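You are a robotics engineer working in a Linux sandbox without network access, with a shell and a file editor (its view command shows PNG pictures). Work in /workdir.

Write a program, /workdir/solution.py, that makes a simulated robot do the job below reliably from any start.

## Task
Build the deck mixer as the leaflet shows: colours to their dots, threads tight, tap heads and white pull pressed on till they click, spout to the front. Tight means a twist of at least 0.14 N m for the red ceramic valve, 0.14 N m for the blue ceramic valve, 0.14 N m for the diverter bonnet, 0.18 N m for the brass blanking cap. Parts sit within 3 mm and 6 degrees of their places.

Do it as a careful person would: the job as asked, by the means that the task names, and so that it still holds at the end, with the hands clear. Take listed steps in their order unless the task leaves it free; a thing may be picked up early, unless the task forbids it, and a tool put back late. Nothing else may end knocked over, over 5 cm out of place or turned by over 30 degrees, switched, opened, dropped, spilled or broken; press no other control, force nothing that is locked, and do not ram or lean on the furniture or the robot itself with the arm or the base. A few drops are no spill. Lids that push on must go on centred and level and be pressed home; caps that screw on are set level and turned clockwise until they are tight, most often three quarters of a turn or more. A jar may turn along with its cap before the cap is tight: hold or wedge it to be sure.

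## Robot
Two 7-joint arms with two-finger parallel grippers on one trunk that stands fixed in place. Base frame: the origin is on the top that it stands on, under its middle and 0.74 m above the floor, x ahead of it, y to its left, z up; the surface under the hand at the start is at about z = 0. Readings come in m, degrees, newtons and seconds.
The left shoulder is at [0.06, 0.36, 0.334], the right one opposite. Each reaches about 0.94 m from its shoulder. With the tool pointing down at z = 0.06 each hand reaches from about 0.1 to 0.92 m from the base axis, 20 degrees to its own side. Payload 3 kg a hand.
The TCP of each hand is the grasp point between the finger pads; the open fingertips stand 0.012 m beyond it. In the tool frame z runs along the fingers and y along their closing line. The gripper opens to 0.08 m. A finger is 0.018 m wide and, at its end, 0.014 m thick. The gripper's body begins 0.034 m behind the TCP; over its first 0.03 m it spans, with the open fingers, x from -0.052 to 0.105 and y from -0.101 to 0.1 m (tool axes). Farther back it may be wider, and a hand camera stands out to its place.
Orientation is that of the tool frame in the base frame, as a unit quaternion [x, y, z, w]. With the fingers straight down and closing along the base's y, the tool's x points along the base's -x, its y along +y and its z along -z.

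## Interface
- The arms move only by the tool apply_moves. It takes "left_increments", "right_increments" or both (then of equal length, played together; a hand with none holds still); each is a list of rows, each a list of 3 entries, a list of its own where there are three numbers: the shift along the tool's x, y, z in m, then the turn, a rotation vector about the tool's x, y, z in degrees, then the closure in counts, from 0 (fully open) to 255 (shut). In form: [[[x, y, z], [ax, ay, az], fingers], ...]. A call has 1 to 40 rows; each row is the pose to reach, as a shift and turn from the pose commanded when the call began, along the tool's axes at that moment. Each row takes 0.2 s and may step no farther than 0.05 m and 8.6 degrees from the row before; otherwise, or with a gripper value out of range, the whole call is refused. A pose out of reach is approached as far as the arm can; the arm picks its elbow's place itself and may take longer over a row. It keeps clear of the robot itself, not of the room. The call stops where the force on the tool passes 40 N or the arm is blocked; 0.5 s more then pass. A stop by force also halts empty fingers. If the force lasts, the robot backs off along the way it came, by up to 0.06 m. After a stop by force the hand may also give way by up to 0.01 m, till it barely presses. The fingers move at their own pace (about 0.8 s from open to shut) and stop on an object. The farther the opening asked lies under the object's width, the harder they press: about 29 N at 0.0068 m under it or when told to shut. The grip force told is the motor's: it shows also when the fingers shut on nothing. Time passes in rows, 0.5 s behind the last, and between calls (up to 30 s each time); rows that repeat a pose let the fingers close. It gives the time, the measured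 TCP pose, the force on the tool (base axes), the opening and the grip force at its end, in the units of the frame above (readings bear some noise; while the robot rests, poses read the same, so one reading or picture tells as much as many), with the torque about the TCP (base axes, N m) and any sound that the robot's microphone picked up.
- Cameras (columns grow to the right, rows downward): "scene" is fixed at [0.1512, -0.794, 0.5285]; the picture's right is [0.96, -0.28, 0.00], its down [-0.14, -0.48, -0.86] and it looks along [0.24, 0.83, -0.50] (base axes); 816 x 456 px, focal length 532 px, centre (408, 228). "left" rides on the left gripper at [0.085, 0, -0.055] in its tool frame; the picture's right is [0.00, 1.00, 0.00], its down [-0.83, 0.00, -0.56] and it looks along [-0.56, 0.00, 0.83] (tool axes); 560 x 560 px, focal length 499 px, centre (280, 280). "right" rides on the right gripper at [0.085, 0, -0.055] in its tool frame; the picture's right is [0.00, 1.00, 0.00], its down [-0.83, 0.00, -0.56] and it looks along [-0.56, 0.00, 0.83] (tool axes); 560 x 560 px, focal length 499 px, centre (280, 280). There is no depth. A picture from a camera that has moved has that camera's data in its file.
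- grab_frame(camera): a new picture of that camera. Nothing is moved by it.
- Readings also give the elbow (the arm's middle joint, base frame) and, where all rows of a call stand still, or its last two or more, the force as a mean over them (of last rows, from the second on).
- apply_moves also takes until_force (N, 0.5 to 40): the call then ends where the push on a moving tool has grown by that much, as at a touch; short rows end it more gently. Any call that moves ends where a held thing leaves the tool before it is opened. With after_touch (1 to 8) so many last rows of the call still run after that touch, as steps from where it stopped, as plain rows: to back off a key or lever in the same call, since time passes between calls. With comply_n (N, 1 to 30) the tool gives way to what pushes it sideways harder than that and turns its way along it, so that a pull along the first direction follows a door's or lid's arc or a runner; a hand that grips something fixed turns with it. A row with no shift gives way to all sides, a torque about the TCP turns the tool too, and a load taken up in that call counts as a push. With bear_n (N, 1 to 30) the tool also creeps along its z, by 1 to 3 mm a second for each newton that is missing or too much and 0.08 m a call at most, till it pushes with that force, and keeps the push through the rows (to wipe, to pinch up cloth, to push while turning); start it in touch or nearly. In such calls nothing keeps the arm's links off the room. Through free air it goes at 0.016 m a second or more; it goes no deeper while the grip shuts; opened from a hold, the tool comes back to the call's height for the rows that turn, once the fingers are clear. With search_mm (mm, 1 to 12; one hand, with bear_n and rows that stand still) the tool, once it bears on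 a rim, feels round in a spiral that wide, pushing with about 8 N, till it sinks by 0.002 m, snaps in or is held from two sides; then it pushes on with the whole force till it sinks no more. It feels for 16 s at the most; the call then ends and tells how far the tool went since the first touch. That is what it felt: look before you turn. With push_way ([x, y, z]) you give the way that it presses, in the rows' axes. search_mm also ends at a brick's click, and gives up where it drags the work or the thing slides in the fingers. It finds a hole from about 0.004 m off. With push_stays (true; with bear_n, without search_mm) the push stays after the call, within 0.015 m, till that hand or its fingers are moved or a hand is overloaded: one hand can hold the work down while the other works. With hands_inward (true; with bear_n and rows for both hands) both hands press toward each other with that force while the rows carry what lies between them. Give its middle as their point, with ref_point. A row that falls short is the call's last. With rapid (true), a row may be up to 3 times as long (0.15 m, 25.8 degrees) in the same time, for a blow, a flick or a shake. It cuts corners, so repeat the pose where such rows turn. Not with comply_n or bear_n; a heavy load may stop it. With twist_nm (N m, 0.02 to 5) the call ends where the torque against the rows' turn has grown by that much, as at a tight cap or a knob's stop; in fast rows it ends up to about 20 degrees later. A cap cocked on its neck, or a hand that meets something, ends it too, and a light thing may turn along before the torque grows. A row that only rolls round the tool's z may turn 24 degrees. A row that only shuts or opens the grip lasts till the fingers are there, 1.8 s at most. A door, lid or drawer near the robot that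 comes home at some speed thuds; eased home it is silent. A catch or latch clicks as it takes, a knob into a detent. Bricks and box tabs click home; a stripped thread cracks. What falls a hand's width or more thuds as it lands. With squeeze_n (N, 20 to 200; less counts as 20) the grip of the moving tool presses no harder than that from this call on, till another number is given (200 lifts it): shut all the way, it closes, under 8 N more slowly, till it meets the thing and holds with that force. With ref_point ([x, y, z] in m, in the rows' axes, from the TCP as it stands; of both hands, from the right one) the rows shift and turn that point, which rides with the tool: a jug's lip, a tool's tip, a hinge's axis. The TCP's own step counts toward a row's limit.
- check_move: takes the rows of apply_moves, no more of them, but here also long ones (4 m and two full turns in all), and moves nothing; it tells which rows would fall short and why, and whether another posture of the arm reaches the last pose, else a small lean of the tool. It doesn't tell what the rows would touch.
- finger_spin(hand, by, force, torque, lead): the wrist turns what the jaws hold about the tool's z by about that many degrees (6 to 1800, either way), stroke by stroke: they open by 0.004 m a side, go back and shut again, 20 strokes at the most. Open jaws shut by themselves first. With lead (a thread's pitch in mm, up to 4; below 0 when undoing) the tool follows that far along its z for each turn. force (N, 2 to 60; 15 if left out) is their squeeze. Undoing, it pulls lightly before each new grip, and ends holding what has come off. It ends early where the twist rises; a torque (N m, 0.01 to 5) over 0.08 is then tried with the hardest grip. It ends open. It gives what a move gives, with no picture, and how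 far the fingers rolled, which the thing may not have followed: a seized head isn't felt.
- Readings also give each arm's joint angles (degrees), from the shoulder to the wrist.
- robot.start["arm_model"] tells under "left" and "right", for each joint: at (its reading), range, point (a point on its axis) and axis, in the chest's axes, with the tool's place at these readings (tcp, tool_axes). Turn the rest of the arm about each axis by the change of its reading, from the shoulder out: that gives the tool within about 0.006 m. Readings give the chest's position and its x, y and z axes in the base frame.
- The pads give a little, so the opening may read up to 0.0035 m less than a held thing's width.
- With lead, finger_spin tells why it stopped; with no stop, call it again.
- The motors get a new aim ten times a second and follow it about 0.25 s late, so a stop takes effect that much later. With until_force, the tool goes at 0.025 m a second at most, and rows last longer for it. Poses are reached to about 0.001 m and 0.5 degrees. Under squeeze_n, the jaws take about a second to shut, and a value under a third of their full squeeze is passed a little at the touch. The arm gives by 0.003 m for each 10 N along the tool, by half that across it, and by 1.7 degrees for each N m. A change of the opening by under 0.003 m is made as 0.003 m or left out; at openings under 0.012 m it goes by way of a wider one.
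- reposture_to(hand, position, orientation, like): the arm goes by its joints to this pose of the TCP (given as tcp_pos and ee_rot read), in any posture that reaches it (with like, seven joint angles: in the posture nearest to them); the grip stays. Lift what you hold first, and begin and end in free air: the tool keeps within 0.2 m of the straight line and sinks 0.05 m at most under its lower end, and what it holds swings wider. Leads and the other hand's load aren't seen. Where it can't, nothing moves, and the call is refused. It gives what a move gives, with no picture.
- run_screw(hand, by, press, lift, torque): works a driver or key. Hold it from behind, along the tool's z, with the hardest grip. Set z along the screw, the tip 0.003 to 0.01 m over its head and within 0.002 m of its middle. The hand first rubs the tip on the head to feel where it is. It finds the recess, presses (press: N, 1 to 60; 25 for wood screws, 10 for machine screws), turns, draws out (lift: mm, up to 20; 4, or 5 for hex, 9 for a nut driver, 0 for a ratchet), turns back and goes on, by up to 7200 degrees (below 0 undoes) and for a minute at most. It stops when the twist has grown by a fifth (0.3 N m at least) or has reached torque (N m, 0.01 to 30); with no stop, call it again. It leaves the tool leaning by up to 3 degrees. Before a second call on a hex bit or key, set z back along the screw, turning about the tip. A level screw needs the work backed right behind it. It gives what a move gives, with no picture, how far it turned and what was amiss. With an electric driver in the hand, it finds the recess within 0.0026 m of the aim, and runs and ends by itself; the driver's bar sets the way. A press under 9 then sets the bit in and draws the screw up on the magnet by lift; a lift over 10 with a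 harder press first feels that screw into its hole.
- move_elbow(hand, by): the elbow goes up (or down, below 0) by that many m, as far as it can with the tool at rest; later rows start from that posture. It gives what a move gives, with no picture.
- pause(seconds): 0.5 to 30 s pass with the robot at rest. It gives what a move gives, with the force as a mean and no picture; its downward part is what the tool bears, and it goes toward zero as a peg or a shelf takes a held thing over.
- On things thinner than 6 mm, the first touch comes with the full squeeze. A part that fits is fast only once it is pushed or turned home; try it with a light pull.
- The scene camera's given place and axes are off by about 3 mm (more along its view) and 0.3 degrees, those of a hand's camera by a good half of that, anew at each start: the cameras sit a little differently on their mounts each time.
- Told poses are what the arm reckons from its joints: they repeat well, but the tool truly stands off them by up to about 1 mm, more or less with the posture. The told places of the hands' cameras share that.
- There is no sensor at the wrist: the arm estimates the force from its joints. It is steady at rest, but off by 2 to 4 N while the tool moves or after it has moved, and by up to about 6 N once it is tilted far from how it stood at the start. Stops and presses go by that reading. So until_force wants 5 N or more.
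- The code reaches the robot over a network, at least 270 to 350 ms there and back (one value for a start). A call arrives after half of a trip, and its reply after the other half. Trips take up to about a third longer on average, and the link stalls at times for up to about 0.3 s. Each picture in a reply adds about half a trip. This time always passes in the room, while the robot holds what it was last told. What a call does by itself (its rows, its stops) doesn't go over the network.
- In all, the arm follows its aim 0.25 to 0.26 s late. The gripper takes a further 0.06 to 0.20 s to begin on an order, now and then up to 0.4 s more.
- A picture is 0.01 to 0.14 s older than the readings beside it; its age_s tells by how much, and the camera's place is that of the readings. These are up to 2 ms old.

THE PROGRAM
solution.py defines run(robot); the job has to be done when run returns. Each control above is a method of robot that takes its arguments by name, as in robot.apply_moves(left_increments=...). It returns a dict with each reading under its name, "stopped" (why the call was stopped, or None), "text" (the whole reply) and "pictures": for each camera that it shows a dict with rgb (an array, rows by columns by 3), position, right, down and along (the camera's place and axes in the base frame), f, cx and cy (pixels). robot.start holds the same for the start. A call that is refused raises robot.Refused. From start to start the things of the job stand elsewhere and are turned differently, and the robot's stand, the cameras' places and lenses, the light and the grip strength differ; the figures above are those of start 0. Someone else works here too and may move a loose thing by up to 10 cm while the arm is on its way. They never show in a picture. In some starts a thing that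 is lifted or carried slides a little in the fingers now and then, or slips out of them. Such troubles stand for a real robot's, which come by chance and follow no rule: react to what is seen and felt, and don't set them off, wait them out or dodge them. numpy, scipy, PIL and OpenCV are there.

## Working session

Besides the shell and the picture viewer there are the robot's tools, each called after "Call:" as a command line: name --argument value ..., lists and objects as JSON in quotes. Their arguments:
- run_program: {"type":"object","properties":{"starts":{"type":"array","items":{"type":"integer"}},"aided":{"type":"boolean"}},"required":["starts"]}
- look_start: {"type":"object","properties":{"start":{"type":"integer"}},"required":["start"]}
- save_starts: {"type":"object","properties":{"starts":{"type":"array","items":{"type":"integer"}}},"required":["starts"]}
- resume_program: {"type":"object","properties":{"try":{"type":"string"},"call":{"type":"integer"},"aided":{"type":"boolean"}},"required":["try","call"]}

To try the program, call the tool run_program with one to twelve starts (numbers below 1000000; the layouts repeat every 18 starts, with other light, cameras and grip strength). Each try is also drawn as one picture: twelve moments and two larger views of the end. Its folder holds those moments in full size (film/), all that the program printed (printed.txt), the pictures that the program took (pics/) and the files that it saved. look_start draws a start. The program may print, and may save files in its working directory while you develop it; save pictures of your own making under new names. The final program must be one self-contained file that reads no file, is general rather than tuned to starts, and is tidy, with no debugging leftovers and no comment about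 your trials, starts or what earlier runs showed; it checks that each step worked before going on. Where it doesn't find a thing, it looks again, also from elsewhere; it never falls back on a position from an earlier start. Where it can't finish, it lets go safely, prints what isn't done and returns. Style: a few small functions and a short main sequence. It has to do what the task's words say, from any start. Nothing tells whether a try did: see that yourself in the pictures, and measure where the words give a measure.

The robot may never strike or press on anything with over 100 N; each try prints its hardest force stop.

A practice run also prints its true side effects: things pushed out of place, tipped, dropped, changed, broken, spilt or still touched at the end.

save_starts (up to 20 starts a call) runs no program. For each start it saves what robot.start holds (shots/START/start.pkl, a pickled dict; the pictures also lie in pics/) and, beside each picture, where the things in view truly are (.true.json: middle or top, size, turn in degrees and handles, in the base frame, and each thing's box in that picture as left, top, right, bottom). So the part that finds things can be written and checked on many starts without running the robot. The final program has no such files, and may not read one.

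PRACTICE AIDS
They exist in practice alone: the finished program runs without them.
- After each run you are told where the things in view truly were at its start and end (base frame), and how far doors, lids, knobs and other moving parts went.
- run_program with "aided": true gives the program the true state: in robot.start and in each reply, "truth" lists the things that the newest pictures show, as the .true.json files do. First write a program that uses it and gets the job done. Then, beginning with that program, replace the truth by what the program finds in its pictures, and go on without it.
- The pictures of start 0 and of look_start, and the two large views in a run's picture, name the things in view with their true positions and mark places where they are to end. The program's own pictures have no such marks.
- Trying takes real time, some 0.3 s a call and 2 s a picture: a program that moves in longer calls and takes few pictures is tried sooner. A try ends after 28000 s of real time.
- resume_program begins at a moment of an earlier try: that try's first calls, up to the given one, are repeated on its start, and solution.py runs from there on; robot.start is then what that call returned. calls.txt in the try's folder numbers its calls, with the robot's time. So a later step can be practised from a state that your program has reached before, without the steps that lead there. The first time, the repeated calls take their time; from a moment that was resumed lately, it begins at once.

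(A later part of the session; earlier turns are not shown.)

```bash
cd /workdir; cat src/c_arm.py src/f_plan.py
```

```text
# ------------------------------------------------------------------ the arms

CAMERA_PLACE = np.array([0.085, 0.0, -0.055])
CAMERA_ALONG = np.array([-0.562, 0.0, 0.827])
FINGERTIP = 0.0115
# Boxes in the tool frame: centre and half size in mm, and their turn about the tool's y.
HAND_BOXES = [((0, 0, -52), (22, 103, 18), 0), ((0, 0, -90), (31, 105, 22), 0), ((0, 0, -135), (45, 98, 23), 0),
              ((-38, 0, -63), (16, 22, 19), 0), ((92, 0, -66), (14, 16, 14), -34), ((55, 0, -82), (30, 8, 8), -20)]
EASY_POSTURE = np.array([15.0, 10.0, 0.0, 130.0, 0.0, 45.0, 0.0])
OVERHEAD = np.array([0.0, -25.0, 0.0, 140.0, 0.0, 65.0])
PARKED = np.array([0.0, -30.0, 0.0, 65.0, 0.0, 60.0, 0.0])
REACH_LIMIT = np.array([0.68, 0.86])  # the arms keep over the bench: farthest x, and farthest y to either side
ROOMY = 0.03  # with less clearance than this the links are moved along straight, checked lines only
JOINT_WEIGHT = np.array([1.0, 1.0, 0.8, 0.8, 0.5, 0.5, 0.3])


def hand_boxes(opening, load=()):
    side = opening / 2 / MM
    fingers = [((0, s * (side + y), z), half, 0) for s in (-1, 1)
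               for y, z, half in ((7, 2.3, (9, 7, 9.2)), (14, -11, (10, 6, 4.5)), (18, -25, (10.5, 9, 9.5)))]
    boxes = HAND_BOXES + fingers + list(load)
    return [(np.array(c) * MM, np.array(h) * MM, turn([0, 1, 0], a)) for c, h, a in boxes]


def hand_clearance(p, R, boxes, points):
    """Least distance, up to 0.03 m, between the points and the hand at each of the poses p, R."""
    p, R = np.reshape(p, (-1, 3)), np.reshape(R, (-1, 3, 3))
    gap = np.full(len(p), 0.03)
    for i in range(len(p)):
        local = (points - p[i]) @ R[i]
        local = local[(np.abs(local[:, :2]).max(1) < 0.16) & (np.abs(local[:, 2]) < 0.19)]
        for centre, half, axes in boxes if len(local) else ():
            out = np.abs((local - centre) @ axes) - half
            out = out[(out[:, 0] < 0.03) & (out[:, 1] < 0.03) & (out[:, 2] < 0.03)]
            if len(out):
                gap[i] = min(gap[i], (np.linalg.norm(np.maximum(out, 0), axis=1) + np.minimum(out.max(1), 0)).min())
    return gap


def hand_floor(p, R, boxes):
    """The lowest corner of every box of the hand, as (poses, boxes, 3)."""
    p, R = np.reshape(p, (-1, 1, 3)), np.reshape(R, (-1, 3, 3))
    corners = []
    for centre, half, axes in boxes:
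        A = R @ axes
        corners.append(R @ centre - np.einsum('nij,nj->ni', A, half * np.where(A[:, 2] < 0, -1, 1)))
    return p + np.stack(corners, 1)


class Chain:
    """Kinematics of one arm, and spheres that cover it."""

    def __init__(self, model, chest):
        self.at = np.array(model['at'])
        self.low, self.high = np.array(model['range']).T
        self.point, self.axis = np.array(model['point']) + chest, unit(np.array(model['axis']))
        self.tcp, self.axes = np.array(model['tcp']) + chest, np.array(model['tool_axes']).T
        self.cross = np.array([np.cross(np.eye(3), a) for a in self.axis])
        shoulder, upper, elbow, wrist = self.point[[0, 2, 3, 4]]
        fore = self.axis[4] * np.sign(self.axis[4] @ (wrist - elbow))
        side = self.axis[5] * self.axis[0, 2]
        balls = [(0, shoulder + k * self.axis[1], 0.064) for k in (-0.065, 0, 0.065)]
        balls += [(0, shoulder - k * UP, r) for k, r in ((0.08, 0.066), (0.15, 0.064), (0.22, 0.075), (0.3, 0.1))]
        balls += [(1, shoulder + k * (upper - shoulder), 0.062) for k in (0.3, 0.55, 0.8)]
        balls += [(2, elbow + k * self.axis[3], 0.062) for k in (-0.05, 0.05)]
        balls += [(3, wrist - k * fore, 0.061) for k in (0.31, 0.23)]
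        balls += [(4, wrist - k * fore + s * side, r) for k, s, r in
                  ((0.17, 0.05, 0.052), (0.11, 0.08, 0.038), (0.06, 0.085, 0.042), (0, 0.07, 0.06), (0, 0, 0.058))]
        balls += [(6, self.tcp - k * self.axes[:, 2], 0.05) for k in (0.235, 0.18)]
        self.links = len(balls)
        balls += [(6, self.tcp + self.axes @ (0, y, z), 0.042) for y in (-0.07, 0, 0.07) for z in (-0.065, -0.12)]
        balls += [(6, self.tcp + self.axes @ c, r) for c, r in
                  (((0.092, 0, -0.066), 0.025), ((-0.04, 0, -0.062), 0.028), ((0, 0.03, -0.01), 0.03),
                   ((0, -0.03, -0.01), 0.03))]
        self.link, self.centre, self.radius = (np.array(column) for column in zip(*balls))

    def frames(self, q):
        q = np.radians(np.atleast_2d(q) - self.at)[:, :, None, None]
        R, t, Rs, ts = np.eye(3)[None], 0.0, [], []
        for i, K in enumerate(self.cross):
            Q = np.eye(3) + np.sin(q[:, i]) * K + (1 - np.cos(q[:, i])) * (K @ K)
            t = t + (R @ (self.point[i] - Q @ self.point[i])[..., None])[..., 0]
            R = R @ Q
            Rs.append(R)
            ts.append(t)
        return np.stack(Rs, 1), np.stack(ts, 1)

    def pose(self, q):
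        R, t = self.frames(q)
        return R[:, 6] @ self.tcp + t[:, 6], R[:, 6] @ self.axes

    def spheres(self, q):
        R, t = self.frames(q)
        return np.einsum('nkij,kj->nki', R[:, self.link], self.centre) + t[:, self.link]

    def solve(self, p, goal, q, rounds=30, margin=5):
        """Joint angles for a pose from each of the seeds q, and which of them reach it."""
        q = np.array(np.atleast_2d(q), float)
        for _ in range(rounds):
            R, t = self.frames(q)
            tcp = R[:, 6] @ self.tcp + t[:, 6]
            twist = Rotation.from_matrix(goal @ np.swapaxes(R[:, 6] @ self.axes, 1, 2)).as_rotvec()
            error = np.c_[p - tcp, 0.3 * twist]
            if np.abs(error).max() < 1e-4:
                break
            axes = np.einsum('nkij,kj->nki', R, self.axis)
            J = np.concatenate([np.cross(axes, tcp[:, None] - np.einsum('nkij,kj->nki', R, self.point) - t),
                                0.3 * axes], 2)
            for _ in range(2):
                step = np.degrees(J @ np.linalg.solve(np.swapaxes(J, 1, 2) @ J + 2e-4 * np.eye(6), error[..., None]))
                step = step[..., 0]
                J = J * ~(((q <= self.low + margin) & (step < 0)) | ((q >= self.high - margin) & (step > 0)))[..., None]
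            step *= np.minimum(1, 30 / (np.abs(step).max(1, keepdims=True) + 1e-9))
            q = np.clip(q + step, self.low + margin, self.high - margin)
        return q, np.linalg.norm(error, axis=1) < 0.001

    def strain(self, q):
        """How awkward the postures are: near the joints' ends, or far from an easy posture."""
        room = np.minimum(q - self.low, self.high - q)
        return (np.maximum(0, 22 - room) ** 2).sum(-1) / 6 + np.abs(q - EASY_POSTURE) @ [0, 0.1, 0.3, 0, 0.3, 0, 0.05]


class Arm:
    """One arm: its readings, planned travel by the joints, and straight moves of the tool."""

    def __init__(self, robot, hand, readings, room):
        self.robot, self.hand, self.readings, self.room = robot, hand, readings, room
        self.chain = Chain(readings['arm_model'][hand], np.array(readings['chest position']))
        self.random = np.random.default_rng(0)
        self.other, self.grip, self.load, self.way_out = None, 0, (), []

    def read(self, name):
        return np.array(self.readings[self.hand + '_' + name], float)

    @property
    def p(self):
        return self.read('tcp_pos')

    @property
    def R(self):
        return Rotation.from_quat(self.read('ee_rot')).as_matrix()

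    @property
    def q(self):
        return self.read('joint angles')

    @property
    def opening(self):
        return float(self.read('width'))

    def call(self, control, **arguments):
        try:
            reply = getattr(self.robot, control)(**arguments)
        except self.robot.Refused as refusal:
            raise Trouble(f'{control} was refused: {refusal}')
        self.readings.update(reply)
        return reply

    def rows(self, rows, **options):
        """Plays rows of (shift, turn) in the tool's axes, and returns the first reply that tells of a stop."""
        for first in range(0, len(rows), 40):
            done = rows[first - 1] if first else (np.zeros(3), np.zeros(3))
            back = Rotation.from_rotvec(done[1], degrees=True).inv()
            part = [[back.apply(np.array(shift) - done[0]).tolist(),
                     (back * Rotation.from_rotvec(spin, degrees=True)).as_rotvec(degrees=True).tolist(), self.grip]
                    for shift, spin in rows[first:first + 40]]
            reply = self.call('apply_moves', **{self.hand + '_increments': part}, **options)
            if reply['stopped']:
                break
        return reply

    def line(self, p, R=None, speed=0.15, spin=35.0):
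        shift = self.R.T @ (p - self.p)
        twist = np.zeros(3) if R is None else Rotation.from_matrix(self.R.T @ R).as_rotvec(degrees=True)
        n = int(np.ceil(max(np.linalg.norm(shift) / speed, np.linalg.norm(twist) / spin, 0.2) * 5 - 1e-6))
        return [(shift * k / n, twist * k / n) for k in range(1, n + 1)]

    def move(self, p, R=None, speed=0.15, spin=35.0, settle=0, **options):
        rows = self.line(p, R, speed, spin)
        return self.rows(rows + rows[-1:] * settle, **options)

    def stay(self, count, **options):
        return self.rows([(np.zeros(3), np.zeros(3))] * count, **options)

    def set_opening(self, opening):
        self.grip = int(round(255 * np.clip(1 - opening / 0.08, 0, 1)))

    def shut(self, squeeze):
        self.grip = 255
        self.stay(3, squeeze_n=squeeze)

    def reaches(self, poses):
        rows = [[shift.tolist(), twist.tolist(), self.grip] for shift, twist in (self.line(*pose)[-1] for pose in poses)]
        return 'fall short' not in self.robot.check_move(**{self.hand + '_increments': rows})['text']

    def link_clearance(self, q, other):
        """Least gap of the links to the room and the table, and of the whole arm to itself and the other arm."""
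        chain, n = self.chain, self.chain.links
        balls = chain.spheres(q)
        moving, near, far = (chain.link >= 2) & (np.arange(len(chain.link)) < n), chain.link <= 1, chain.link >= 4
        gaps = [self.room.tree.query(balls[:, moving], distance_upper_bound=0.15)[0] - chain.radius[moving],
                balls[:, moving, 2] - chain.radius[moving] - 0.01]
        for ours, centres, radii in ((far, balls[:, near], chain.radius[near]),
                                     (slice(n, None), balls[:, chain.link == 3], chain.radius[chain.link == 3]),
                                     (chain.link >= 1, self.other.chain.spheres(other), chain.radius)):
            apart = np.linalg.norm(balls[:, ours, None] - centres[:, None], axis=-1)
            gaps.append((apart - chain.radius[ours, None] - radii - 0.01).reshape(len(balls), -1))
        return np.concatenate(gaps, 1).min(1)

    def postures(self, poses, count=24):
        """Clear postures that run through the poses in turn, as (cost, angles at the last pose), best first."""
        chain = self.chain
        q = EASY_POSTURE + self.random.uniform(-1, 1, (count, 7)) * [90, 60, 110, 35, 150, 50, 130]
        q[0], q[1] = self.q, EASY_POSTURE
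        cost, least = np.zeros(count), np.full(count, 1.0)
        for i, (p, R) in enumerate(poses):
            last, (q, good) = q, chain.solve(p, R, q)
            least = np.minimum(least, self.link_clearance(q, PARKED))
            good &= (least > 0) & ((i == 0) | (np.abs(q - last)[:, :6].max(1) < 40))
            q, cost, least = q[good], (cost + chain.strain(q) / len(poses))[good], least[good]
            if not good.any():
                return []
        cost += np.abs(q - self.q) @ JOINT_WEIGHT / 16 + np.interp(least, [0, 0.012, ROOMY, 0.05], [400, 150, 25, 0])
        return sorted(zip(cost, q), key=lambda pair: pair[0])

    def path_to(self, goal, barred):
        """A short chain of postures to the goal, joined by clear straight joint moves that avoid the barred ones."""
        chain, boxes, other = self.chain, hand_boxes(self.opening, self.load), self.other.q

        def clearance(q):
            p, R = chain.pose(q)
            lowest = hand_floor(p, R, boxes)[..., 2].min(1)
            tall = self.room.points[self.room.points[:, 2] > lowest.min() - 0.03]
            inside = REACH_LIMIT - np.abs(chain.spheres(q)[..., :2]) - chain.radius[:, None]
            return np.min([self.link_clearance(q, other) - 0.005, lowest - 0.006, inside.min((1, 2)),
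                           hand_clearance(p, R, boxes, tall)], 0)

        def clear(a, b):
            q = np.linspace(a, b, int(np.abs(b - a).max() / 2.5) + 2)
            away = np.abs(q[:, None] - ends).max(2)
            if any(((np.abs(q - bad).max(1) < 8) & (away.min(1) > 8)).any() for bad in barred):
                return False
            return (clearance(q) >= np.minimum((allowed + away * 0.0004).min(1), 0.02)).all()

        def route_through(nodes):
            nodes = np.r_[ends, nodes[clearance(nodes) > 0.0199]]
            cost, known = np.linalg.norm((nodes[:, None] - nodes) * JOINT_WEIGHT, axis=2) + 15, set()
            for _ in range(500):
                before, route = dijkstra(cost, indices=1, return_predecessors=True)[1], [0]
                while route[-1] > 1 or len(route) == 1:
                    route.append(before[route[-1]])
                if route[-1] != 1:
                    break
                for i, j in zip(route, route[1:]):
                    if (i, j) not in known and not clear(nodes[i], nodes[j]):
                        cost[i, j] = cost[j, i] = 0
                        break
                    known.add((i, j))
                else:
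                    return nodes[route]

        ends = np.array([self.q, goal])
        allowed = np.minimum(clearance(ends), 0.02) - 0.002
        p, R = chain.pose(ends)
        lifted = np.concatenate([chain.solve(p + UP * rise, R, ends)[0] for rise in (0.04, 0.08, 0.14, 0.2)])
        turned = np.c_[np.tile(OVERHEAD, (6, 1)), np.repeat(ends[:, 6], 3)]
        turned[:, 0] = np.tile([ends[0, 0], ends[:, 0].mean(), ends[1, 0]], 2)
        spread = self.random.normal(size=(200, 7)) * self.random.uniform(0.2, 1.3, (200, 1)) * [25, 20, 25, 18, 25, 22, 25]
        between = ends[0] + self.random.uniform(0, 1, (200, 1)) * (ends[1] - ends[0]) + spread - [0, 10, 0, 5, 0, 0, 0]
        for nodes in (np.r_[lifted, turned], np.r_[lifted, turned, np.clip(between, chain.low + 6, chain.high - 6)]):
            path = route_through(nodes)
            if path is not None:
                return path
        raise Trouble('no clear way for the arm')

    def travel(self, goal):
        """Goes by the joints to the goal posture, in hops short enough to keep to the planned way."""
        barred = []
        while self.way_out:
            self.move(*self.way_out.pop(0), speed=0.1)
        while np.abs(goal - self.q).max() > 3:
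            path = self.path_to(goal, barred)
            hops = [q for a, b in zip(path, path[1:]) for q in np.linspace(a, b, int(np.abs(b - a)[:6].max() / 55) + 2)[1:]]
            for q in hops:
                p, R = self.chain.pose(q)
                try:
                    reply = self.call('reposture_to', hand=self.hand, position=p[0].tolist(), like=q.tolist(),
                                      orientation=Rotation.from_matrix(R[0]).as_quat().tolist())
                except Trouble:
                    barred += [q, (q + self.q) / 2]
                    if len(barred) > 6:
                        raise
                    break
                if reply['stopped']:
                    raise Trouble(reply['stopped'])
            else:
                return

    def go(self, goal):
        """Parks the other arm and travels."""
        self.other.travel(PARKED)
        self.travel(goal)


# ------------------------------------------------------------------ choosing grasps

HOVER = 0.06  # the hand looks from this far back along its fingers before it closes in
REGRASP = 200  # what it costs to have to put a part down and take it anew
# A pose for an arm to work in: it closes in from `back` with this opening and load, and then may roll by `sweep`.
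Option = namedtuple('Option', 'cost arm p R opening back load sweep', defaults=(HOVER, (), 0))
# The arm travels to `posture`; from there it goes straight through the poses of `way`, the last being the hover.
Plan = namedtuple('Plan', 'cost option posture way')


def near(bench, p):
    return bench.points[np.linalg.norm(bench.points - p, axis=1) < 0.35]


def way_in(bench, option, posture):
    """A roomy posture from which a straight line leads to the hover pose, and that line; or None."""
    arm, R = option.arm, option.R
    hover = option.p - R[:, 2] * option.back
    shoulder = min((a.chain.point[0] for a in (arm, arm.other)), key=lambda s: np.linalg.norm(s - hover))
    away, boxes = heading(hover - shoulder), hand_boxes(option.opening, option.load)
    for swerve, rise in ((0, 0.6), (-40, 0.6), (40, 0.6), (0, 1.5), (-75, 0.6), (75, 0.6)):
        q, direction = posture[None], turn(UP, away + swerve) @ unit(np.array([1, 0, rise]))
        for p in hover + np.arange(0, 0.25, 0.015)[:, None] * direction:
            q, good = arm.chain.solve(p, R, q)
            gap = arm.link_clearance(q, PARKED)[0]
            if not good[0] or gap < 0 or hand_clearance(p, R, boxes, near(bench, p))[0] < 0.004:
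                break
            if gap >= ROOMY:
                return q[0], [(p, R), (hover, R)]


def cheapest(bench, options):
    """A plan for the best option that keeps clear of everything, or None."""
    best, gaps = Plan(np.inf, None, None, None), {}
    for option in sorted(options, key=lambda option: option.cost):
        cost, arm, p, R, opening, back, load, sweep = option
        if cost + 10 > best.cost:
            break
        poses = [(p, R @ turn(UP, roll)) for roll in np.arange(sweep, 0, -10)]
        poses += [(p - R[:, 2] * back * k, R) for k in (0, 0.1, 0.25, 0.5, 1)]
        key = (p.tobytes(), R.tobytes(), back, sweep)
        if key not in gaps:
            gaps[key] = hand_clearance(*zip(*poses), hand_boxes(opening, load), near(bench, p)).min()
        cost += np.interp(gaps[key], [0.002, 0.006, 0.012], [150, 30, 0])
        if gaps[key] > 0.002 and cost + 10 < best.cost:
            for strain, posture in arm.postures(poses[:-4:5] + poses[-1:])[:2]:
                entry = way_in(bench, option, posture) if cost + strain < best.cost else None
                if entry:
                    best = Plan(cost + strain, option, *entry)
    return best if best.option else None


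def headroom(bench, p, R, opening):
    """How far the fingers, and the rest of the hand, are above the ground."""
    corners = hand_floor(p, R, hand_boxes(opening))[0]
    height = corners[:, 2] - MAT_TOP * (bench.mat_depth(corners) > -0.012)
    return np.array([height[len(HAND_BOXES):].min(), height[:len(HAND_BOXES)].min()])


def load_of(held):
    """The box round a held part, in the tool's frame."""
    points = held.points / MM
    return [((points.max(0) + points.min(0)) / 2, np.ptp(points, axis=0) / 2 * 0.9, 0)]


def stands_flat(bench, part):
    return part.tilt < 5 and abs(bench.mat_depth(part.foot)) > part.kind.corners[1, 0] + 0.001


def standing_grasps(bench, part):
    """Grasps as (cost, p, R, opening); those without cost hold the part ready to be fitted."""
    kind, opening = part.kind, 2 * part.kind.radius + 0.014
    for yaw, pitch in lattice(range(-180, 180, 15), (0, -12, 12, -22, 22, -32, 32, -42)):
        if pitch == 0 and stands_flat(bench, part):
            yield 0, part.foot + UP * kind.grip, tool(yaw), opening
        else:
            p = part.foot + part.axis * (kind.grip - FINGERTIP) + UP * FINGERTIP
            yield REGRASP + abs(pitch), p, tool(yaw, pitch), opening


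def lying_grasps(part):
    """Grasps across a lying part, leaning as far toward its top as may be; or lengthwise, just to move it."""
    kind = part.kind
    for quarter, skew, pitch in lattice((0, 90, 180, 270), (0, -12, 12, -24, 24), range(-48, 37, 6)):
        R = tool(heading(part.axis) + quarter + skew, pitch)
        cost, slack = REGRASP + 5 * abs(skew), 0.014 + 0.02 * np.sin(np.radians(abs(skew)))
        if quarter % 180 == 0:
            cost += min(200, 6 * max(0, angle(R[:, 2], -part.axis) - 38))
            yield cost, part.foot + part.axis * kind.side_grip, R, 2 * kind.radius + slack
        elif pitch % 12 == 0:
            yield cost + 260 + abs(pitch), part.middle, R, kind.height + slack + 0.004


def grasp_options(bench, part, fitting_costs):
    """The arms' options for taking the part; an arm that cannot fit it will have to put it down for the other."""
    if part.kind is SPOUT:
        grasps = [(0, part.foot + part.axes @ [-0.005, 0, SPOUT.grip], part.axes @ tool(yaw), 0.04) for yaw in (180, 0)]
    else:
        grasps = lying_grasps(part) if part.tilt > 50 else standing_grasps(bench, part)
    for cost, p, R, opening in grasps:
        fingers, rest = headroom(bench, p, R, opening)
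        rise = max(0, 0.0015 - fingers)
        if rest + rise > 0.004:
            for arm, fitting in fitting_costs.items():
                for back, extra in ((HOVER, 0), (0.036, 40)):
                    yield Option((cost or fitting) + extra + 3000 * rise * (part.tilt < 50), arm, p + UP * rise, R, opening, back)
```

```bash
cd /workdir; cat src/g_work.py dev/truth.py dev/teyes.py
```

```text
# ------------------------------------------------------------------ handling parts

SQUEEZE = 30
SHY = 0.005  # planned poses stop this far over a surface; the rest of the way is felt


def reach(bench, options, taking=None):
    """Brings an arm to the hover pose of the best option that it truly reaches, and returns that option."""
    options = list(options)
    for _ in range(4):
        bench.update(without=taking)
        plan = cheapest(bench, options)
        bench.update()
        if plan is None:
            break
        option, arm = plan.option, plan.option.arm
        arm.go(plan.posture)
        if not arm.load:
            arm.set_opening(option.opening)
        if arm.reaches(plan.way + [(option.p, option.R)]):
            arm.move(*plan.way[-1], speed=0.1, settle=2)
            arm.way_out = plan.way[::-1]
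            return option
        options = [o for o in options if o.arm is not arm or np.trace(o.R.T @ option.R) < 2.85]
    raise Trouble('no arm has a clear way there')


def back_off(arm):
    arm.move(*arm.way_out.pop(0), speed=0.08, settle=2)


def take(eyes, part, costs):
    """Picks a loose part up. Returns the arm, and the part as it lies in the tool's frame."""
    bench = eyes.bench
    option = reach(bench, grasp_options(bench, part, costs), part)
    arm, was = option.arm, Part(part.kind, part.foot, part.axes)
    eyes.refine(arm, part)
    swing = turn(UP, heading(part.axis) - heading(was.axis)) if min(was.tilt, 180 - was.tilt) > 50 else np.eye(3)
    p, R = part.middle + swing @ (option.p - was.middle), swing @ option.R
    bench.update(without=part)
    gap = hand_clearance(p, R, hand_boxes(option.opening), near(bench, p))[0]
    if np.linalg.norm(p - option.p) > 0.012 or angle(part.axis, was.axis) > 15 or gap < 0.001:
        raise Trouble(f'the {part.kind.name} does not lie as expected')
    arm.way_out[0] = (p - R[:, 2] * option.back, R)
    arm.move(p - R[:, 2] * 0.034, R, speed=0.06)
    if arm.move(p, R, speed=0.025, settle=1, until_force=10)['stopped'] and np.linalg.norm(arm.p - p) > 0.003:
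        raise Trouble(f'the fingers met something on their way to the {part.kind.name}')
    arm.shut(SQUEEZE)
    held = part.seen_from(arm.p, arm.R)
    arm.load = load_of(held)
    bench.loose.remove(part)
    bench.update()
    back_off(arm)
    return arm, eyes.held(arm, held)


def let_go(arm, slack=0.008):
    arm.set_opening(arm.opening + slack)
    arm.stay(3)
    arm.load = ()


def free_spots(bench, start):
    """Flat places on the bench, far from other things and not far from the start; the best come first."""
    spots = np.c_[lattice(np.arange(0.22, 0.47, 0.015), np.arange(-0.3, 0.301, 0.015)), np.zeros(17 * 41)]
    room = np.minimum(cKDTree(bench.points[:, :2]).query(spots[:, :2])[0], np.abs(bench.mat_depth(spots)) + 0.015)
    spots[:, 2] = bench.ground(spots)
    chosen = []
    for i in np.argsort(0.03 * np.linalg.norm(spots - start, axis=1) - np.minimum(room, 0.065)):
        if room[i] > 0.035 and all(np.linalg.norm(spots[i] - other) > 0.05 for other in chosen):
            chosen.append(spots[i])
    return chosen[:6]


def resting_options(bench, arm, held):
    """Poses that set the held part down on a free spot: upright if the hand can lean that far, else level."""
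    for rank, spot in enumerate(free_spots(bench, arm.p)):
        for pitch in range(-60, 46, 3):
            tilt = held.carried_by(0, tool(0, pitch)).tilt
            cost = min(8 * tilt if tilt < 18 else np.inf, 300 + 8 * abs(tilt - 90) if abs(tilt - 90) < 25 else np.inf)
            for yaw in range(-180, 180, 30) if cost < np.inf else ():
                R = tool(yaw, pitch)
                part = held.carried_by(0, R)
                p = spot - (part.foot if tilt < 50 else part.middle) * [1, 1, 0] - UP * part.points[:, 2].min()
                if min(headroom(bench, p, R, arm.opening + 0.012) - np.array([0.001, 0.004])) > 0:
                    yield Option(cost + 6 * rank, arm, p + UP * SHY, R, arm.opening + 0.012, HOVER, arm.load)


def put_down(eyes, arm, held):
    """Sets the held part down where it can be taken anew."""
    option = reach(eyes.bench, resting_options(eyes.bench, arm, held))
    held = eyes.held(arm, held)
    arm.move(option.p + UP * 0.003, option.R, speed=0.05)
    arm.move(option.p - UP * 0.008, option.R, speed=0.008, until_force=6)
    part = held.carried_by(arm.p, arm.R)
    let_go(arm, 0.012)
    back_off(arm)
    eyes.bench.loose.append(part)
    eyes.refine(arm, part)


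def fitting_options(bench, arm, held, foot):
    """Poses that hold the part upright with its foot at this place."""
    upright = Rotation.align_vectors([-UP], [held.axis])[0].as_matrix()
    yaws = range(-180, 180, 15)
    if held.kind is SPOUT:
        yaws = [heading(bench.body[1][:, 0]) - heading(tool(0) @ upright @ held.axes[:, 0])]
    for yaw in yaws:
        R = tool(yaw) @ upright
        yield Option(abs(yaw) / 10, arm, foot - R @ held.foot + UP * SHY, R, held.kind.width + 0.008)


def fitting_costs(bench, arms, step):
    """What it would cost each arm to fit the step's part; at REGRASP it had better leave that to the other arm."""
    held = Part(step.kind, UP * step.kind.grip, tool(0))
    plans = [cheapest(bench, fitting_options(bench, arm, held, bench.on_body(step.site, step.rim + 12 if step.rim else step.rest))) for arm in arms]
    costs = [plan.cost if plan else 1000 for plan in plans]
    return {arm: min(REGRASP, 1 + 2.5 * (cost - min(costs))) for arm, cost in zip(arms, costs)}


def insert(eyes, arm, held, step):
    """Lowers the held part onto its seat, or as near to it as the fingers can follow."""
    bench = eyes.bench
    low = max(step.rest * MM, step.rim * MM + 0.0015 + FINGERTIP - held.foot[2])
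    option = reach(bench, fitting_options(bench, arm, held, bench.on_body(step.site) + UP * low))
    held = eyes.held(arm, held, body=True)
    option = min(fitting_options(bench, arm, held, bench.on_body(step.site) + UP * low), key=lambda o: -np.trace(o.R.T @ option.R))
    p, R = option.p - UP * SHY, option.R
    arm.way_out[0] = (option.p + UP * HOVER, R)
    arm.move(*arm.way_out[0])
    arm.move(p + UP * (step.top * MM + 0.004 - low), R, speed=0.04, settle=2)
    eyes.note(arm, 'pre')
    arm.move(p - UP * 0.001, R, speed=0.008, until_force=8)
    eyes.note(arm, 'in')
    return arm.p[2] - p[2]

import pickle, time
def kind_of(name): return next((k for k in KINDS if k.name == name), None)
def part_from(t, head=None):
    k = kind_of(t['name']); c = np.array(t['centre'])
    if k is SPOUT:
        A = turn(UP, t['yaw'] + 90) @ turn([0, 1, 0], -t['tilt'])
        return Part(k, c + A @ [0.046, 0, -0.0645], A)
    h = t['yaw'] - 90 if head is None else head
    A = turn(UP, h) @ turn([0, 1, 0], t['tilt'] if t['tilt'] > 40 else 0)
    foot = c - A[:, 2] * k.height / 2
    if t['tilt'] == 0: foot[2] = t['foot_top_z'][0]
    return Part(k, foot, A)
def body_from(t):
    A = turn(UP, t['yaw'] + 90); return np.array(t['centre']) * [1, 1, 0] - A @ [0.0175, 0, 0], A
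def bench_from(T):
    b = Bench(); seen = set()
    for t in T:
        key = (t['name'], tuple(t.get('centre', ())))
        if key in seen or 'yaw' not in t: continue
        seen.add(key); A = turn(UP, t['yaw'] + 90); c = np.array(t['centre']) * [1, 1, 0]
        if 'body' in t['name']: b.body = body_from(t); b.mat = b.mat or (c + A @ [0.029, 0, 0], A)
        elif 'leaflet' in t['name']: b.leaflet = (c - A @ [0.0965, 0, 0], A)
        elif kind_of(t['name']):
            b.loose.append(part_from(t))
            if 'spout' in t['name']: b.holder = b.loose[-1].foot
    b.update(); return b
def make_arms(robot, bench):
    readings = dict(robot.start)
    L, R = (Arm(robot, h, readings, bench) for h in ('left', 'right'))
    L.other, R.other = R, L
    return L, R
LOG = []
def grab(arm, tag, **more):
    rep = arm.call('grab_frame', camera=arm.hand)
    P = dict(rep['pictures'][arm.hand]); rgb = P.pop('rgb')
    LOG.append(dict(tag=tag, P=P, png=cv2.imencode('.png', rgb)[1], hand=arm.hand, p=arm.p, R=arm.R, opening=arm.opening, q={a.hand: a.q for a in (arm, arm.other)}, truth=rep.get('truth'), **more))
    return rep
def dump(robot): pickle.dump(dict(model=robot.start.get('arm_model'), chest=robot.start['chest position'], log=LOG), open('log.pkl', 'wb'))
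import signal, sys
def _alarm(*a): raise SystemExit('watchdog')
def watchdog(seconds):
    signal.signal(signal.SIGALRM, _alarm); signal.alarm(seconds)

class TruthEyes:
    def __init__(s, robot, start):
        np.set_printoptions(precision=4, suppress=True, linewidth=200)
        s.robot = robot
        if 'arm_model' not in robot.start: robot.start['arm_model'] = pickle.load(open('/workdir/shots/%d/start.pkl' % start, 'rb'))['arm_model']
        s.bench = Bench(); s.arms = make_arms(robot, s.bench); s.T = []
    def look(s, arm, tag, **more):
        rep = grab(arm, tag, **more); s.last = rep['pictures'][arm.hand]
        return [t for t in rep['truth'] if 'yaw' in t]
    def part(s, t):
        part = part_from(t)
        if t['tilt'] > 40 and 'ceramic' in t['name']:
            P = s.last; rgb = P['rgb'].astype(float); c = 0 if 'red' in t['name'] else 2
            score = rgb[..., c] - np.max(np.delete(rgb, c, 2), 2) * 1.4
            def at(X):
                d = X - P['position']; z = d @ P['along']
                u, v = int(P['cx'] + P['f'] * (d @ P['right']) / z), int(P['cy'] + P['f'] * (d @ P['down']) / z)
                return score[max(v - 2, 0):v + 3, max(u - 2, 0):u + 3].mean()
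            part = max((part_from(t, t['yaw'] + k) for k in (-90, 90)), key=lambda q: np.nan_to_num(at(q.foot + q.axis * 0.027), nan=-99))
        return part
    def survey(s):
        found = {}
        for arm in s.arms:
            arm.move(arm.p * [1, 1, 0] + UP * 0.36); arm.move(np.r_[min(arm.p[0], 0.46), arm.p[1:]])
        for arm, ys in zip(s.arms, ((0.42, 0.21, 0.0), (-0.08, -0.29, -0.5))):
            views = [(np.array([0.34, y, 0.42]) - tool(0, pitch) @ CAMERA_PLACE, tool(0, pitch)) for pitch, way in ((-22, 1), (-50, -1)) for y in ys[::way]]
            arm.go(arm.postures(views[::-1])[0][1])
            for view in views:
                arm.move(*view, settle=2)
                for t in s.look(arm, 'survey'):
                    s.T.append(t)
                    if kind_of(t['name']):
                        off = angle(t['centre'] - s.last['position'], s.last['along']); key = (t['name'], tuple(np.round(t['centre'], 2)) if kind_of(t['name']).count > 1 else 0)
                        if key not in found or off < found[key][0]: found[key] = (off, s.part(t))
        b = bench_from(s.T); s.bench.body, s.bench.mat, s.bench.leaflet, s.bench.holder = b.body, b.mat, b.leaflet, b.holder
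        for _, p in found.values():
            if not any(np.linalg.norm(p.foot - o.foot) < 0.01 for o in s.bench.loose): s.bench.loose.append(p)
        s.bench.update(); print('found', len(s.bench.loose))
    def nearest(s, T, part):
        T = [t for t in T if t['name'] == part.kind.name]
        return min(T, key=lambda t: np.linalg.norm(t['centre'] - part.middle)) if T else None
    def refine(s, arm, part):
        t = s.nearest(s.look(arm, 'hover ' + part.kind.name), part)
        if t is None: raise Trouble('lost')
        new = s.part(t); print('   refine', t['centre'], t['yaw'], t['tilt'], 'moved', new.foot - part.foot); part.foot, part.axes = new.foot, new.axes; s.bench.update()
    def held(s, arm, held, body=False):
        T = s.look(arm, ('above ' if body else 'held ') + held.kind.name); world = held.carried_by(arm.p, arm.R); t = s.nearest(T, world)
        if body:
            for b in T:
                if 'body' in b['name']: s.bench.body = body_from(b)
        if t is None or np.linalg.norm(t['centre'] - world.middle) > 0.06: print('   held?', t); return held
        print('   held', t['centre'], t['yaw'], t['tilt'], 'off', arm.R.T @ (t['centre'] - world.middle), 'tilt %.0f' % world.tilt)
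        if held.kind is SPOUT: return part_from(t).seen_from(arm.p, arm.R)
        d = arm.R.T @ (t['centre'] - world.middle); new = Part(held.kind, held.foot + d, held.axes)
        new.foot[1] -= new.middle[1]
        return new
    def note(s, arm, tag, name=None):
        T = s.look(arm, tag); T = sorted(T, key=lambda t: np.linalg.norm(t['centre'] - arm.p))
        print('   note', tag, [(t['name'], t['centre'], t['foot_top_z'], t['yaw'], t['tilt']) for t in T[:1] + [b for b in T if 'body' in b['name']][:1]])
_call = Arm.call
QUIET = ('left_', 'right_', 'chest', 'clock', 'stopped', 'left joints', 'right joints')
def call(self, control, **a):
    try: rep = _call(self, control, **a)
    except Trouble as t: print('REFUSED', t, self.q, np.round(a.get('like', 0)), self.p, a.get('position')); raise
    extra = [l for l in rep['text'].split('\n') if l and not l.startswith(QUIET)]
    opts = {k: v for k, v in a.items() if k in ('until_force', 'twist_nm', 'bear_n', 'search_mm', 'squeeze_n')}
    if control != 'grab_frame' and (opts or rep['stopped'] or extra):
        print('      %.0f' % rep['clock'], self.hand[0], control[:5], opts, self.p, 'yaw %.1f' % heading(-self.R[:, 0]), 'F', self.read('wrist_force'), 'Tz', self.read('ft_torque')[2], 'w', self.opening, 'g', self.read('gripper_force'), (rep['stopped'] or '')[:90], ' | '.join(extra)[:200])
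    return rep
Arm.call = call
_cheapest = cheapest
def cheapest(bench, options):
    t0 = time.process_time(); pl = _cheapest(bench, options)
    if pl: o = pl.option; print('   plan c%.0f' % pl.cost, o.arm.hand, pl.posture.round(0), o.p, 'yaw %.0f lean %.0f' % (heading(-o.R[:, 0]), angle(o.R[:, 2], -UP)), 'entry %.3f' % np.linalg.norm(pl.way[0][0] - pl.way[1][0]), '%.1fs' % (time.process_time() - t0))
    return pl
```

```bash
cd /workdir; cat dev/e13.py dev/e14.py dev/fake.py dev/build.sh dev/vis.py dev/mont.py
```

```text
Step = namedtuple('Step', 'kind site top rim rest seat finish')
def roll(a, deg, rate, dz=0.0, **kw):
    n = int(np.ceil(abs(deg) / rate)); y0 = heading(a.R[:, 0])
    rep = a.rows([(np.array([0, 0, dz * k / n]), np.array([0, 0, deg * k / n])) for k in range(1, n + 1)], **kw)
    return rep, (y0 - heading(a.R[:, 0]) + 90) % 360 - 90
def screw(eyes, arm, step):
    bench = eyes.bench; kind = step.kind; sweep = 100
    p = bench.on_body(step.site, step.seat) + UP * kind.grip
    o = reach(bench, [Option(abs(yaw - 50) / 10, arm, p + UP * 0.003, tool(yaw), kind.width + 0.006, HOVER, (), sweep) for yaw in range(-180, 180, 8) for arm in eyes.arms]); arm = o.arm
    z = (step.rest - step.seat) * MM
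    arm.move(p + UP * 0.03, o.R); arm.move(p + UP * z, o.R, speed=0.025, until_force=10)
    def state(tag):
        T = eyes.look(arm, 'screw'); t = [t for t in T if t['name'] == kind.name]; b = [t for t in T if 'body' in t['name']]
        print('   STATE', tag, [(t['foot_top_z'], t['yaw']) for t in t], [(t['centre'], t['yaw']) for t in b])
    def release():
        t0 = arm.read('ft_torque')[2]; arm.set_opening(kind.width + 0.006); arm.stay(3); return t0 - arm.read('ft_torque')[2]
    total = 0
    for k in range(20):
        arm.shut(60)
        rep, d = roll(arm, sweep, 8, dz=min(z, 0.0004), twist_nm=0.3); t = release(); total += d; z = max(0, z - 0.0015 * d / 360)
        state('turn %.0f total %.0f torque %.2f' % (d, total, t)); arm.move(p + UP * z, o.R, spin=40) if d < 8 else arm.rows([(arm.R.T @ (p + UP * z - arm.p) * i / 5, np.array([0, 0, -d * i / 5])) for i in range(1, 6)])
        if rep['stopped'] or abs(t) > 0.12: break
    for k in range(10):
        arm.shut(60); rep, d = roll(arm, 4 + k, 2); t = release(); state('mini %.1f torque %.2f' % (d, t))
        if 'crack' in rep['text']: break
    arm.set_opening(kind.width + 0.008); arm.stay(3); back_off(arm)
def press(eyes, arm, step):
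    for f in (10, 15, 20, 25, 30):
        rep = arm.stay(8, bear_n=f); eyes.note(arm, 'press %d' % f)
        if 'heard' in rep['text']: break
    let_go(arm); back_off(arm)
STEPS = [Step(SEAL, HOT, 52, 52, 36, 36, None), Step(SEAL, COLD, 52, 52, 36, 36, None), Step(RED_VALVE, HOT, 52, 52, 51, 46, screw), Step(BLUE_VALVE, COLD, 52, 52, 51, 46, screw),
    Step(PISTON, DIVERTER, 54, 54, 36, 36, None), Step(CHECK, OUTLET, 54, 54, 36, 36, None), Step(BONNET, DIVERTER, 79, 0, 48, 44, screw), Step(CAP, OUTLET, 60, 0, 47.5, 43, screw),
    Step(SHROUD, HOT, 91, 0, 36, 36, None), Step(SHROUD, COLD, 91, 0, 36, 36, None), Step(RED_HEAD, HOT, 91, 0, 83, 78, press), Step(BLUE_HEAD, COLD, 91, 0, 83, 78, press), Step(PULL, DIVERTER, 79, 0, 64, 64, press),
    Step(SPOUT, MIDDLE, 61, 0, 37, 37, press)]
def fit(eyes, step):
    bench = eyes.bench
    costs = fitting_costs(bench, eyes.arms, step)
    for _ in range(5):
        part = min((p for p in bench.loose if p.kind is step.kind), key=lambda p: np.linalg.norm(p.foot - bench.on_body(step.site)))
        print('TAKE', part.kind.name, part.foot, 'tilt %.0f' % part.tilt)
        try: arm, held = take(eyes, part, costs)
        except Trouble as t: print('TROUBLE', t); continue
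        if angle(held.axis, -UP) < 6 and costs[arm] < REGRASP or step.kind is SPOUT: break
        put_down(eyes, arm, held)
    short = insert(eyes, arm, held, step); print('   short by %.4f' % short)
    if step.finish is press: press(eyes, arm, step)
    else:
        let_go(arm); back_off(arm)
        if step.finish: eyes.note(arm, 'set'); step.finish(eyes, arm, step)
    bench.fitted.append(Part(step.kind, np.r_[step.site, step.seat] * MM, np.eye(3))); bench.update()
    arm = min(eyes.arms, key=lambda a: a.p[2]); T = eyes.look(arm, 'after ' + step.kind.name); print('   AFTER', eyes.nearest(T, bench.fitted[-1].carried_by(*bench.body)), bench.on_body(step.site))
def run(robot):
    eyes = TruthEyes(robot, 0)
    try:
        eyes.survey()
        for step in STEPS: fit(eyes, step)
    finally: dump(robot)

Step = namedtuple('Step', 'kind site top rim rest seat finish')
def roll(a, deg, rate, dz=0.0, **kw):
    n = int(np.ceil(abs(deg) / rate)); y0 = heading(a.R[:, 0])
    rep = a.rows([(np.array([0, 0, dz * k / n]), np.array([0, 0, deg * k / n])) for k in range(1, n + 1)], **kw)
    return rep, (y0 - heading(a.R[:, 0]) + 90) % 360 - 90
def screw(eyes, arm, step):
    bench = eyes.bench; kind = step.kind; sweep = 100
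    p = bench.on_body(step.site, step.seat) + UP * kind.grip
    o = reach(bench, [Option(abs(yaw - 50) / 10, arm, p + UP * 0.003, tool(yaw), kind.width + 0.006, HOVER, (), sweep) for yaw in range(-180, 180, 8) for arm in eyes.arms]); arm = o.arm
    z = (step.rest - step.seat) * MM
    arm.move(p + UP * 0.03, o.R); arm.move(p + UP * z, o.R, speed=0.025, until_force=10)
    def state(tag):
        T = eyes.look(arm, 'screw'); t = [t for t in T if t['name'] == kind.name]; b = [t for t in T if 'body' in t['name']]
        print('   STATE', tag, [(t['foot_top_z'], t['yaw']) for t in t], [(t['centre'], t['yaw']) for t in b])
    def release():
        t0 = arm.read('ft_torque')[2]; arm.set_opening(kind.width + 0.006); arm.stay(3); return t0 - arm.read('ft_torque')[2]
    total = 0
    for k in range(20):
        arm.shut(60)
        rep, d = roll(arm, sweep, 8, dz=min(z, 0.0004), twist_nm=0.3); t = release(); total += d; z = max(0, z - 0.0015 * d / 360)
        state('turn %.0f total %.0f torque %.2f' % (d, total, t)); arm.move(p + UP * z, o.R, spin=40) if d < 8 else arm.rows([(arm.R.T @ (p + UP * z - arm.p) * i / 5, np.array([0, 0, -d * i / 5])) for i in range(1, 6)])
        if rep['stopped'] or abs(t) > 0.12: break
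    for k in range(10):
        arm.shut(60); rep, d = roll(arm, 4 + k, 2); t = release(); state('mini %.1f torque %.2f' % (d, t))
        if 'crack' in rep['text']: break
    arm.set_opening(kind.width + 0.008); arm.stay(3); back_off(arm)
def press(eyes, arm, step):
    for f in (10, 15, 20, 25, 30):
        rep = arm.stay(8, bear_n=f); eyes.note(arm, 'press %d' % f)
        if 'heard' in rep['text']: break
    let_go(arm); back_off(arm)
STEPS = [Step(SEAL, HOT, 52, 52, 36, 36, None), Step(SEAL, COLD, 52, 52, 36, 36, None), Step(RED_VALVE, HOT, 52, 52, 51, 46, screw), Step(BLUE_VALVE, COLD, 52, 52, 51, 46, screw),
    Step(PISTON, DIVERTER, 54, 54, 36, 36, None), Step(CHECK, OUTLET, 54, 54, 36, 36, None), Step(BONNET, DIVERTER, 79, 0, 48, 44, screw), Step(CAP, OUTLET, 60, 0, 47.5, 43, screw),
    Step(SHROUD, HOT, 91, 0, 36, 36, None), Step(SHROUD, COLD, 91, 0, 36, 36, None), Step(RED_HEAD, HOT, 91, 0, 83, 78, press), Step(BLUE_HEAD, COLD, 91, 0, 83, 78, press), Step(PULL, DIVERTER, 79, 0, 64, 64, press),
    Step(SPOUT, MIDDLE, 61, 0, 37, 37, press)]
def fit(eyes, step):
    bench = eyes.bench
    costs = fitting_costs(bench, eyes.arms, step)
    for _ in range(5):
        part = min((p for p in bench.loose if p.kind is step.kind), key=lambda p: np.linalg.norm(p.foot - bench.on_body(step.site)))
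        print('TAKE', part.kind.name, part.foot, 'tilt %.0f' % part.tilt)
        try: arm, held = take(eyes, part, costs)
        except Trouble as t: print('TROUBLE', t); continue
        if angle(held.axis, -UP) < 6 and costs[arm] < REGRASP or step.kind is SPOUT: break
        put_down(eyes, arm, held)
    short = insert(eyes, arm, held, step); print('   short by %.4f' % short)
    if step.finish is press: press(eyes, arm, step)
    else:
        let_go(arm); back_off(arm)
        if step.finish: eyes.note(arm, 'set'); step.finish(eyes, arm, step)
    bench.fitted.append(Part(step.kind, np.r_[step.site, step.seat] * MM, np.eye(3))); bench.update()
    arm = min(eyes.arms, key=lambda a: a.p[2]); T = eyes.look(arm, 'after ' + step.kind.name); print('   AFTER', eyes.nearest(T, bench.fitted[-1].carried_by(*bench.body)), bench.on_body(step.site))
def run(robot):
    eyes = TruthEyes(robot, 0); eyes.note = lambda *a: None
    try:
        eyes.survey()
        for i in (0, 2, 4, 6, 5, 7, 8, 10, 12, 13): fit(eyes, STEPS[i])
        R = eyes.arms[1]
        for k in range(3):
            R.go(np.array([-38., 0., 33., 150., 151., -11., 53.])); R.go(np.array([22., 0., 2., 150., -1., 25., 24.]))
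    finally: dump(robot)
"""kinematic stand-in for dry runs of the planning"""
import sys, pickle, numpy as np, time
src = open('/workdir/solution.py').read(); exec(src)
class Fake:
    class Refused(Exception): pass
    def __init__(s, k):
        s.start = pickle.load(open(f'/workdir/shots/{k}/start.pkl', 'rb'))
        s.chain = {h: Chain(s.start['arm_model'][h], np.array(s.start['chest position'])) for h in ('left', 'right')}
        s.q = {h: np.array(s.start[h + '_joint angles'], float) for h in s.chain}; s.w = {h: 0.08 for h in s.chain}; s.held = {}; s.clock = 0
        T = pickle.load(open(f'/workdir/dev/t{k}.pkl', 'rb')); s.b = bench_from(T); s.fixed = [t for t in T if 'body' in t['name'] or 'leaflet' in t['name']]
        rng = np.random.default_rng(k)
        for kind in KINDS:
            while sum(p.kind is kind for p in s.b.loose) < kind.count:
                s.b.update(); foot = free_spots(s.b, s.b.body[0] + [0, 0.3, 0])[0]; s.b.loose.append(Part(kind, foot, np.eye(3)))
        s.start.update(s.reply())
    def pose(s, h): p, R = s.chain[h].pose(s.q[h]); return p[0], R[0]
    def reply(s, stopped=None, text=''):
        d = dict(stopped=stopped, text=text, clock=s.clock)
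        for h in s.q:
            p, R = s.pose(h); d.update({h + '_tcp_pos': p, h + '_ee_rot': Rotation.from_matrix(R).as_quat(), h + '_joint angles': s.q[h], h + '_width': s.w[h], h + '_wrist_force': np.zeros(3), h + '_ft_torque': np.zeros(3), h + '_gripper_force': 0})
        return d
    def goto(s, h, p, R, seed=None):
        q, ok = s.chain[h].solve(p, R, s.q[h] if seed is None else seed, margin=1)
        if not ok[0]: print('!!! FAKE unreachable', h, p, s.q[h].round(0))
        s.q[h] = q[0]
        if h in s.held: part, rel = s.held[h]; n = rel.carried_by(*s.pose(h)); part.foot, part.axes = n.foot, n.axes
    def apply_moves(s, left_increments=None, right_increments=None, **o):
        h, rows = ('left', left_increments) if left_increments else ('right', right_increments)
        assert 1 <= len(rows) <= 40
        p0, R0 = s.pose(h); s.clock += 1
        for sh, tw, g in rows:
            s.clock += 0.2; s.goto(h, p0 + R0 @ sh, R0 @ Rotation.from_rotvec(tw, degrees=True).as_matrix()); w = 0.08 * (1 - g / 255); p, R = s.pose(h)
            if h in s.held:
                part = s.held[h][0]
                if w > s.w[h]:
                    del s.held[h]; s.w[h] = w
                    if part.points[:, 2].min() < 0.02:
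                        m = part.middle; part.axes = np.eye(3) if part.tilt < 25 else turn(UP, heading(part.axis)) @ turn([0, 1, 0], 90)
                        if part.tilt > 25: part.foot = m - part.axis * part.kind.height / 2
                        part.foot[2] += s.b.ground(part.foot) - part.points[:, 2].min()
            else:
                part = min(s.b.loose, key=lambda x: np.linalg.norm(x.points - p, axis=1).min())
                if g == 255 and np.linalg.norm(part.points - p, axis=1).min() < 0.02: s.held[h] = part, part.seen_from(p, R); s.w[h] = part.kind.width or 0.02
                else: s.w[h] = w
        return s.reply('the torque grew' if 'twist_nm' in o and np.random.rand() < 0.3 else None, 'click' if 'bear_n' in o else '')
    def reposture_to(s, hand, position, orientation, like):
        s.clock += 2.2; s.goto(hand, np.array(position), Rotation.from_quat(orientation).as_matrix(), np.array(like)); return s.reply()
    def check_move(s, **a): return dict(text='ok')
    def grab_frame(s, camera):
        p, R = s.pose(camera); T = list(s.fixed)
        for x in s.b.loose:
            c = x.middle; yaw = heading(x.axis) + 90
            if x.kind is SPOUT: c = x.foot - x.axes @ [0.046, 0, -0.0645]; yaw = heading(x.axes[:, 0]) - 90
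            T.append(dict(name=x.kind.name, centre=c.round(4).tolist(), yaw=yaw, tilt=round(x.tilt), foot_top_z=[round(x.foot[2], 4), 0]))
        P = dict(rgb=np.zeros((560, 560, 3), np.uint8), position=p + R @ CAMERA_PLACE, right=R[:, 1], along=R @ CAMERA_ALONG, down=np.cross(R @ CAMERA_ALONG, R[:, 1]), f=499, cx=280, cy=280)
        return dict(s.reply(), pictures={camera: P}, truth=T)
def dump(robot): pass
for k in sys.argv[1:]:
    t0 = time.time(); f = Fake(int(k)); print('=== layout', k)
    try: run(f)
    except Trouble as t: print('!!! FAILED', k, t)
    print('=== done', k, 'clock %.0f cpu %.0f' % (f.clock, time.time() - t0))
cd /workdir && cat src/a_geom.py src/b_parts.py src/c_arm.py src/f_plan.py src/g_work.py dev/truth.py dev/teyes.py dev/$1 > solution.py && python3 -c "import solution"
import numpy as np, cv2, pickle, json
def proj(P, X):
    d = np.asarray(X, float) - P['position']
    z = d @ P['along']
    return np.stack([P['cx'] + P['f'] * (d @ P['right']) / z, P['cy'] + P['f'] * (d @ P['down']) / z], -1)
def load(png):
    P = {k: np.array(v) if isinstance(v, list) else v for k, v in json.load(open(png[:-4] + '.json')).items()}
    P['rgb'] = cv2.imread(png)[..., ::-1].copy(); return P
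def rect(P, O, U, V, ur, vr, res=0.0005, grid=0.01):
    """picture rectified on the plane O + u U + v V (v upward)"""
    u = np.arange(ur[0], ur[1], res); v = np.arange(vr[1], vr[0], -res)
    X = O + u[None, :, None] * np.array(U) + v[:, None, None] * np.array(V)
    m = proj(P, X).astype(np.float32) - 0.5
    im = cv2.remap(P['rgb'], m[..., 0], m[..., 1], cv2.INTER_CUBIC)
    ov = im.copy()
    if grid:
        for g in np.arange(np.ceil(ur[0] / grid), ur[1] / grid):
            x = int(round((g * grid - ur[0]) / res)); cv2.line(ov, (x, 0), (x, len(v)), (255, 0, 255) if g % 5 == 0 else (255, 255, 0), 1)
        for g in np.arange(np.ceil(vr[0] / grid), vr[1] / grid):
            y = int(round((vr[1] - g * grid) / res)); cv2.line(ov, (0, y), (len(u), y), (255, 0, 255) if g % 5 == 0 else (255, 255, 0), 1)
        im = cv2.addWeighted(im, 0.7, ov, 0.3, 0)
        for g in np.arange(np.ceil(ur[0] / grid / 5), ur[1] / grid / 5):
            cv2.putText(im, '%g' % (g * 5 * grid * 1000), (int((g * 5 * grid - ur[0]) / res), 12), 0, 0.4, (255, 255, 0))
        for g in np.arange(np.ceil(vr[0] / grid / 5), vr[1] / grid / 5):
            cv2.putText(im, '%g' % (g * 5 * grid * 1000), (0, int((vr[1] - g * 5 * grid) / res)), 0, 0.4, (255, 255, 0))
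    return im
def save(ims, out, cols=3):
    h = max(i.shape[0] for i in ims); w = max(i.shape[1] for i in ims)
    W = np.zeros((h * ((len(ims) + cols - 1) // cols), w * cols, 3), np.uint8)
    for k, i in enumerate(ims): W[(k // cols) * h:(k // cols) * h + i.shape[0], (k % cols) * w:(k % cols) * w + i.shape[1]] = i
    cv2.imwrite(out, W[..., ::-1])
import sys
from PIL import Image, ImageDraw
def mont(files, out, cols=3, rot=0, scale=1.0, crop=None):
    ims=[Image.open(f).convert('RGB') for f in files]
    if crop: ims=[i.crop(crop) for i in ims]
    ims=[i.rotate(rot) for i in ims]
    ims=[i.resize((int(i.width*scale),int(i.height*scale)),Image.LANCZOS) for i in ims]
    for i,f in zip(ims,files): ImageDraw.Draw(i).text((3,3),f.split('/')[-1],fill=(255,255,0))
    w=max(i.width for i in ims);h=max(i.height for i in ims)
    W=Image.new('RGB',(w*cols,h*((len(ims)+cols-1)//cols)))
    for k,i in enumerate(ims): W.paste(i,((k%cols)*w,(k//cols)*h))
    W.save(out)
if __name__=='__main__':
    mont(sys.argv[5:],sys.argv[1],int(sys.argv[2]),int(sys.argv[3]),float(sys.argv[4]))
```

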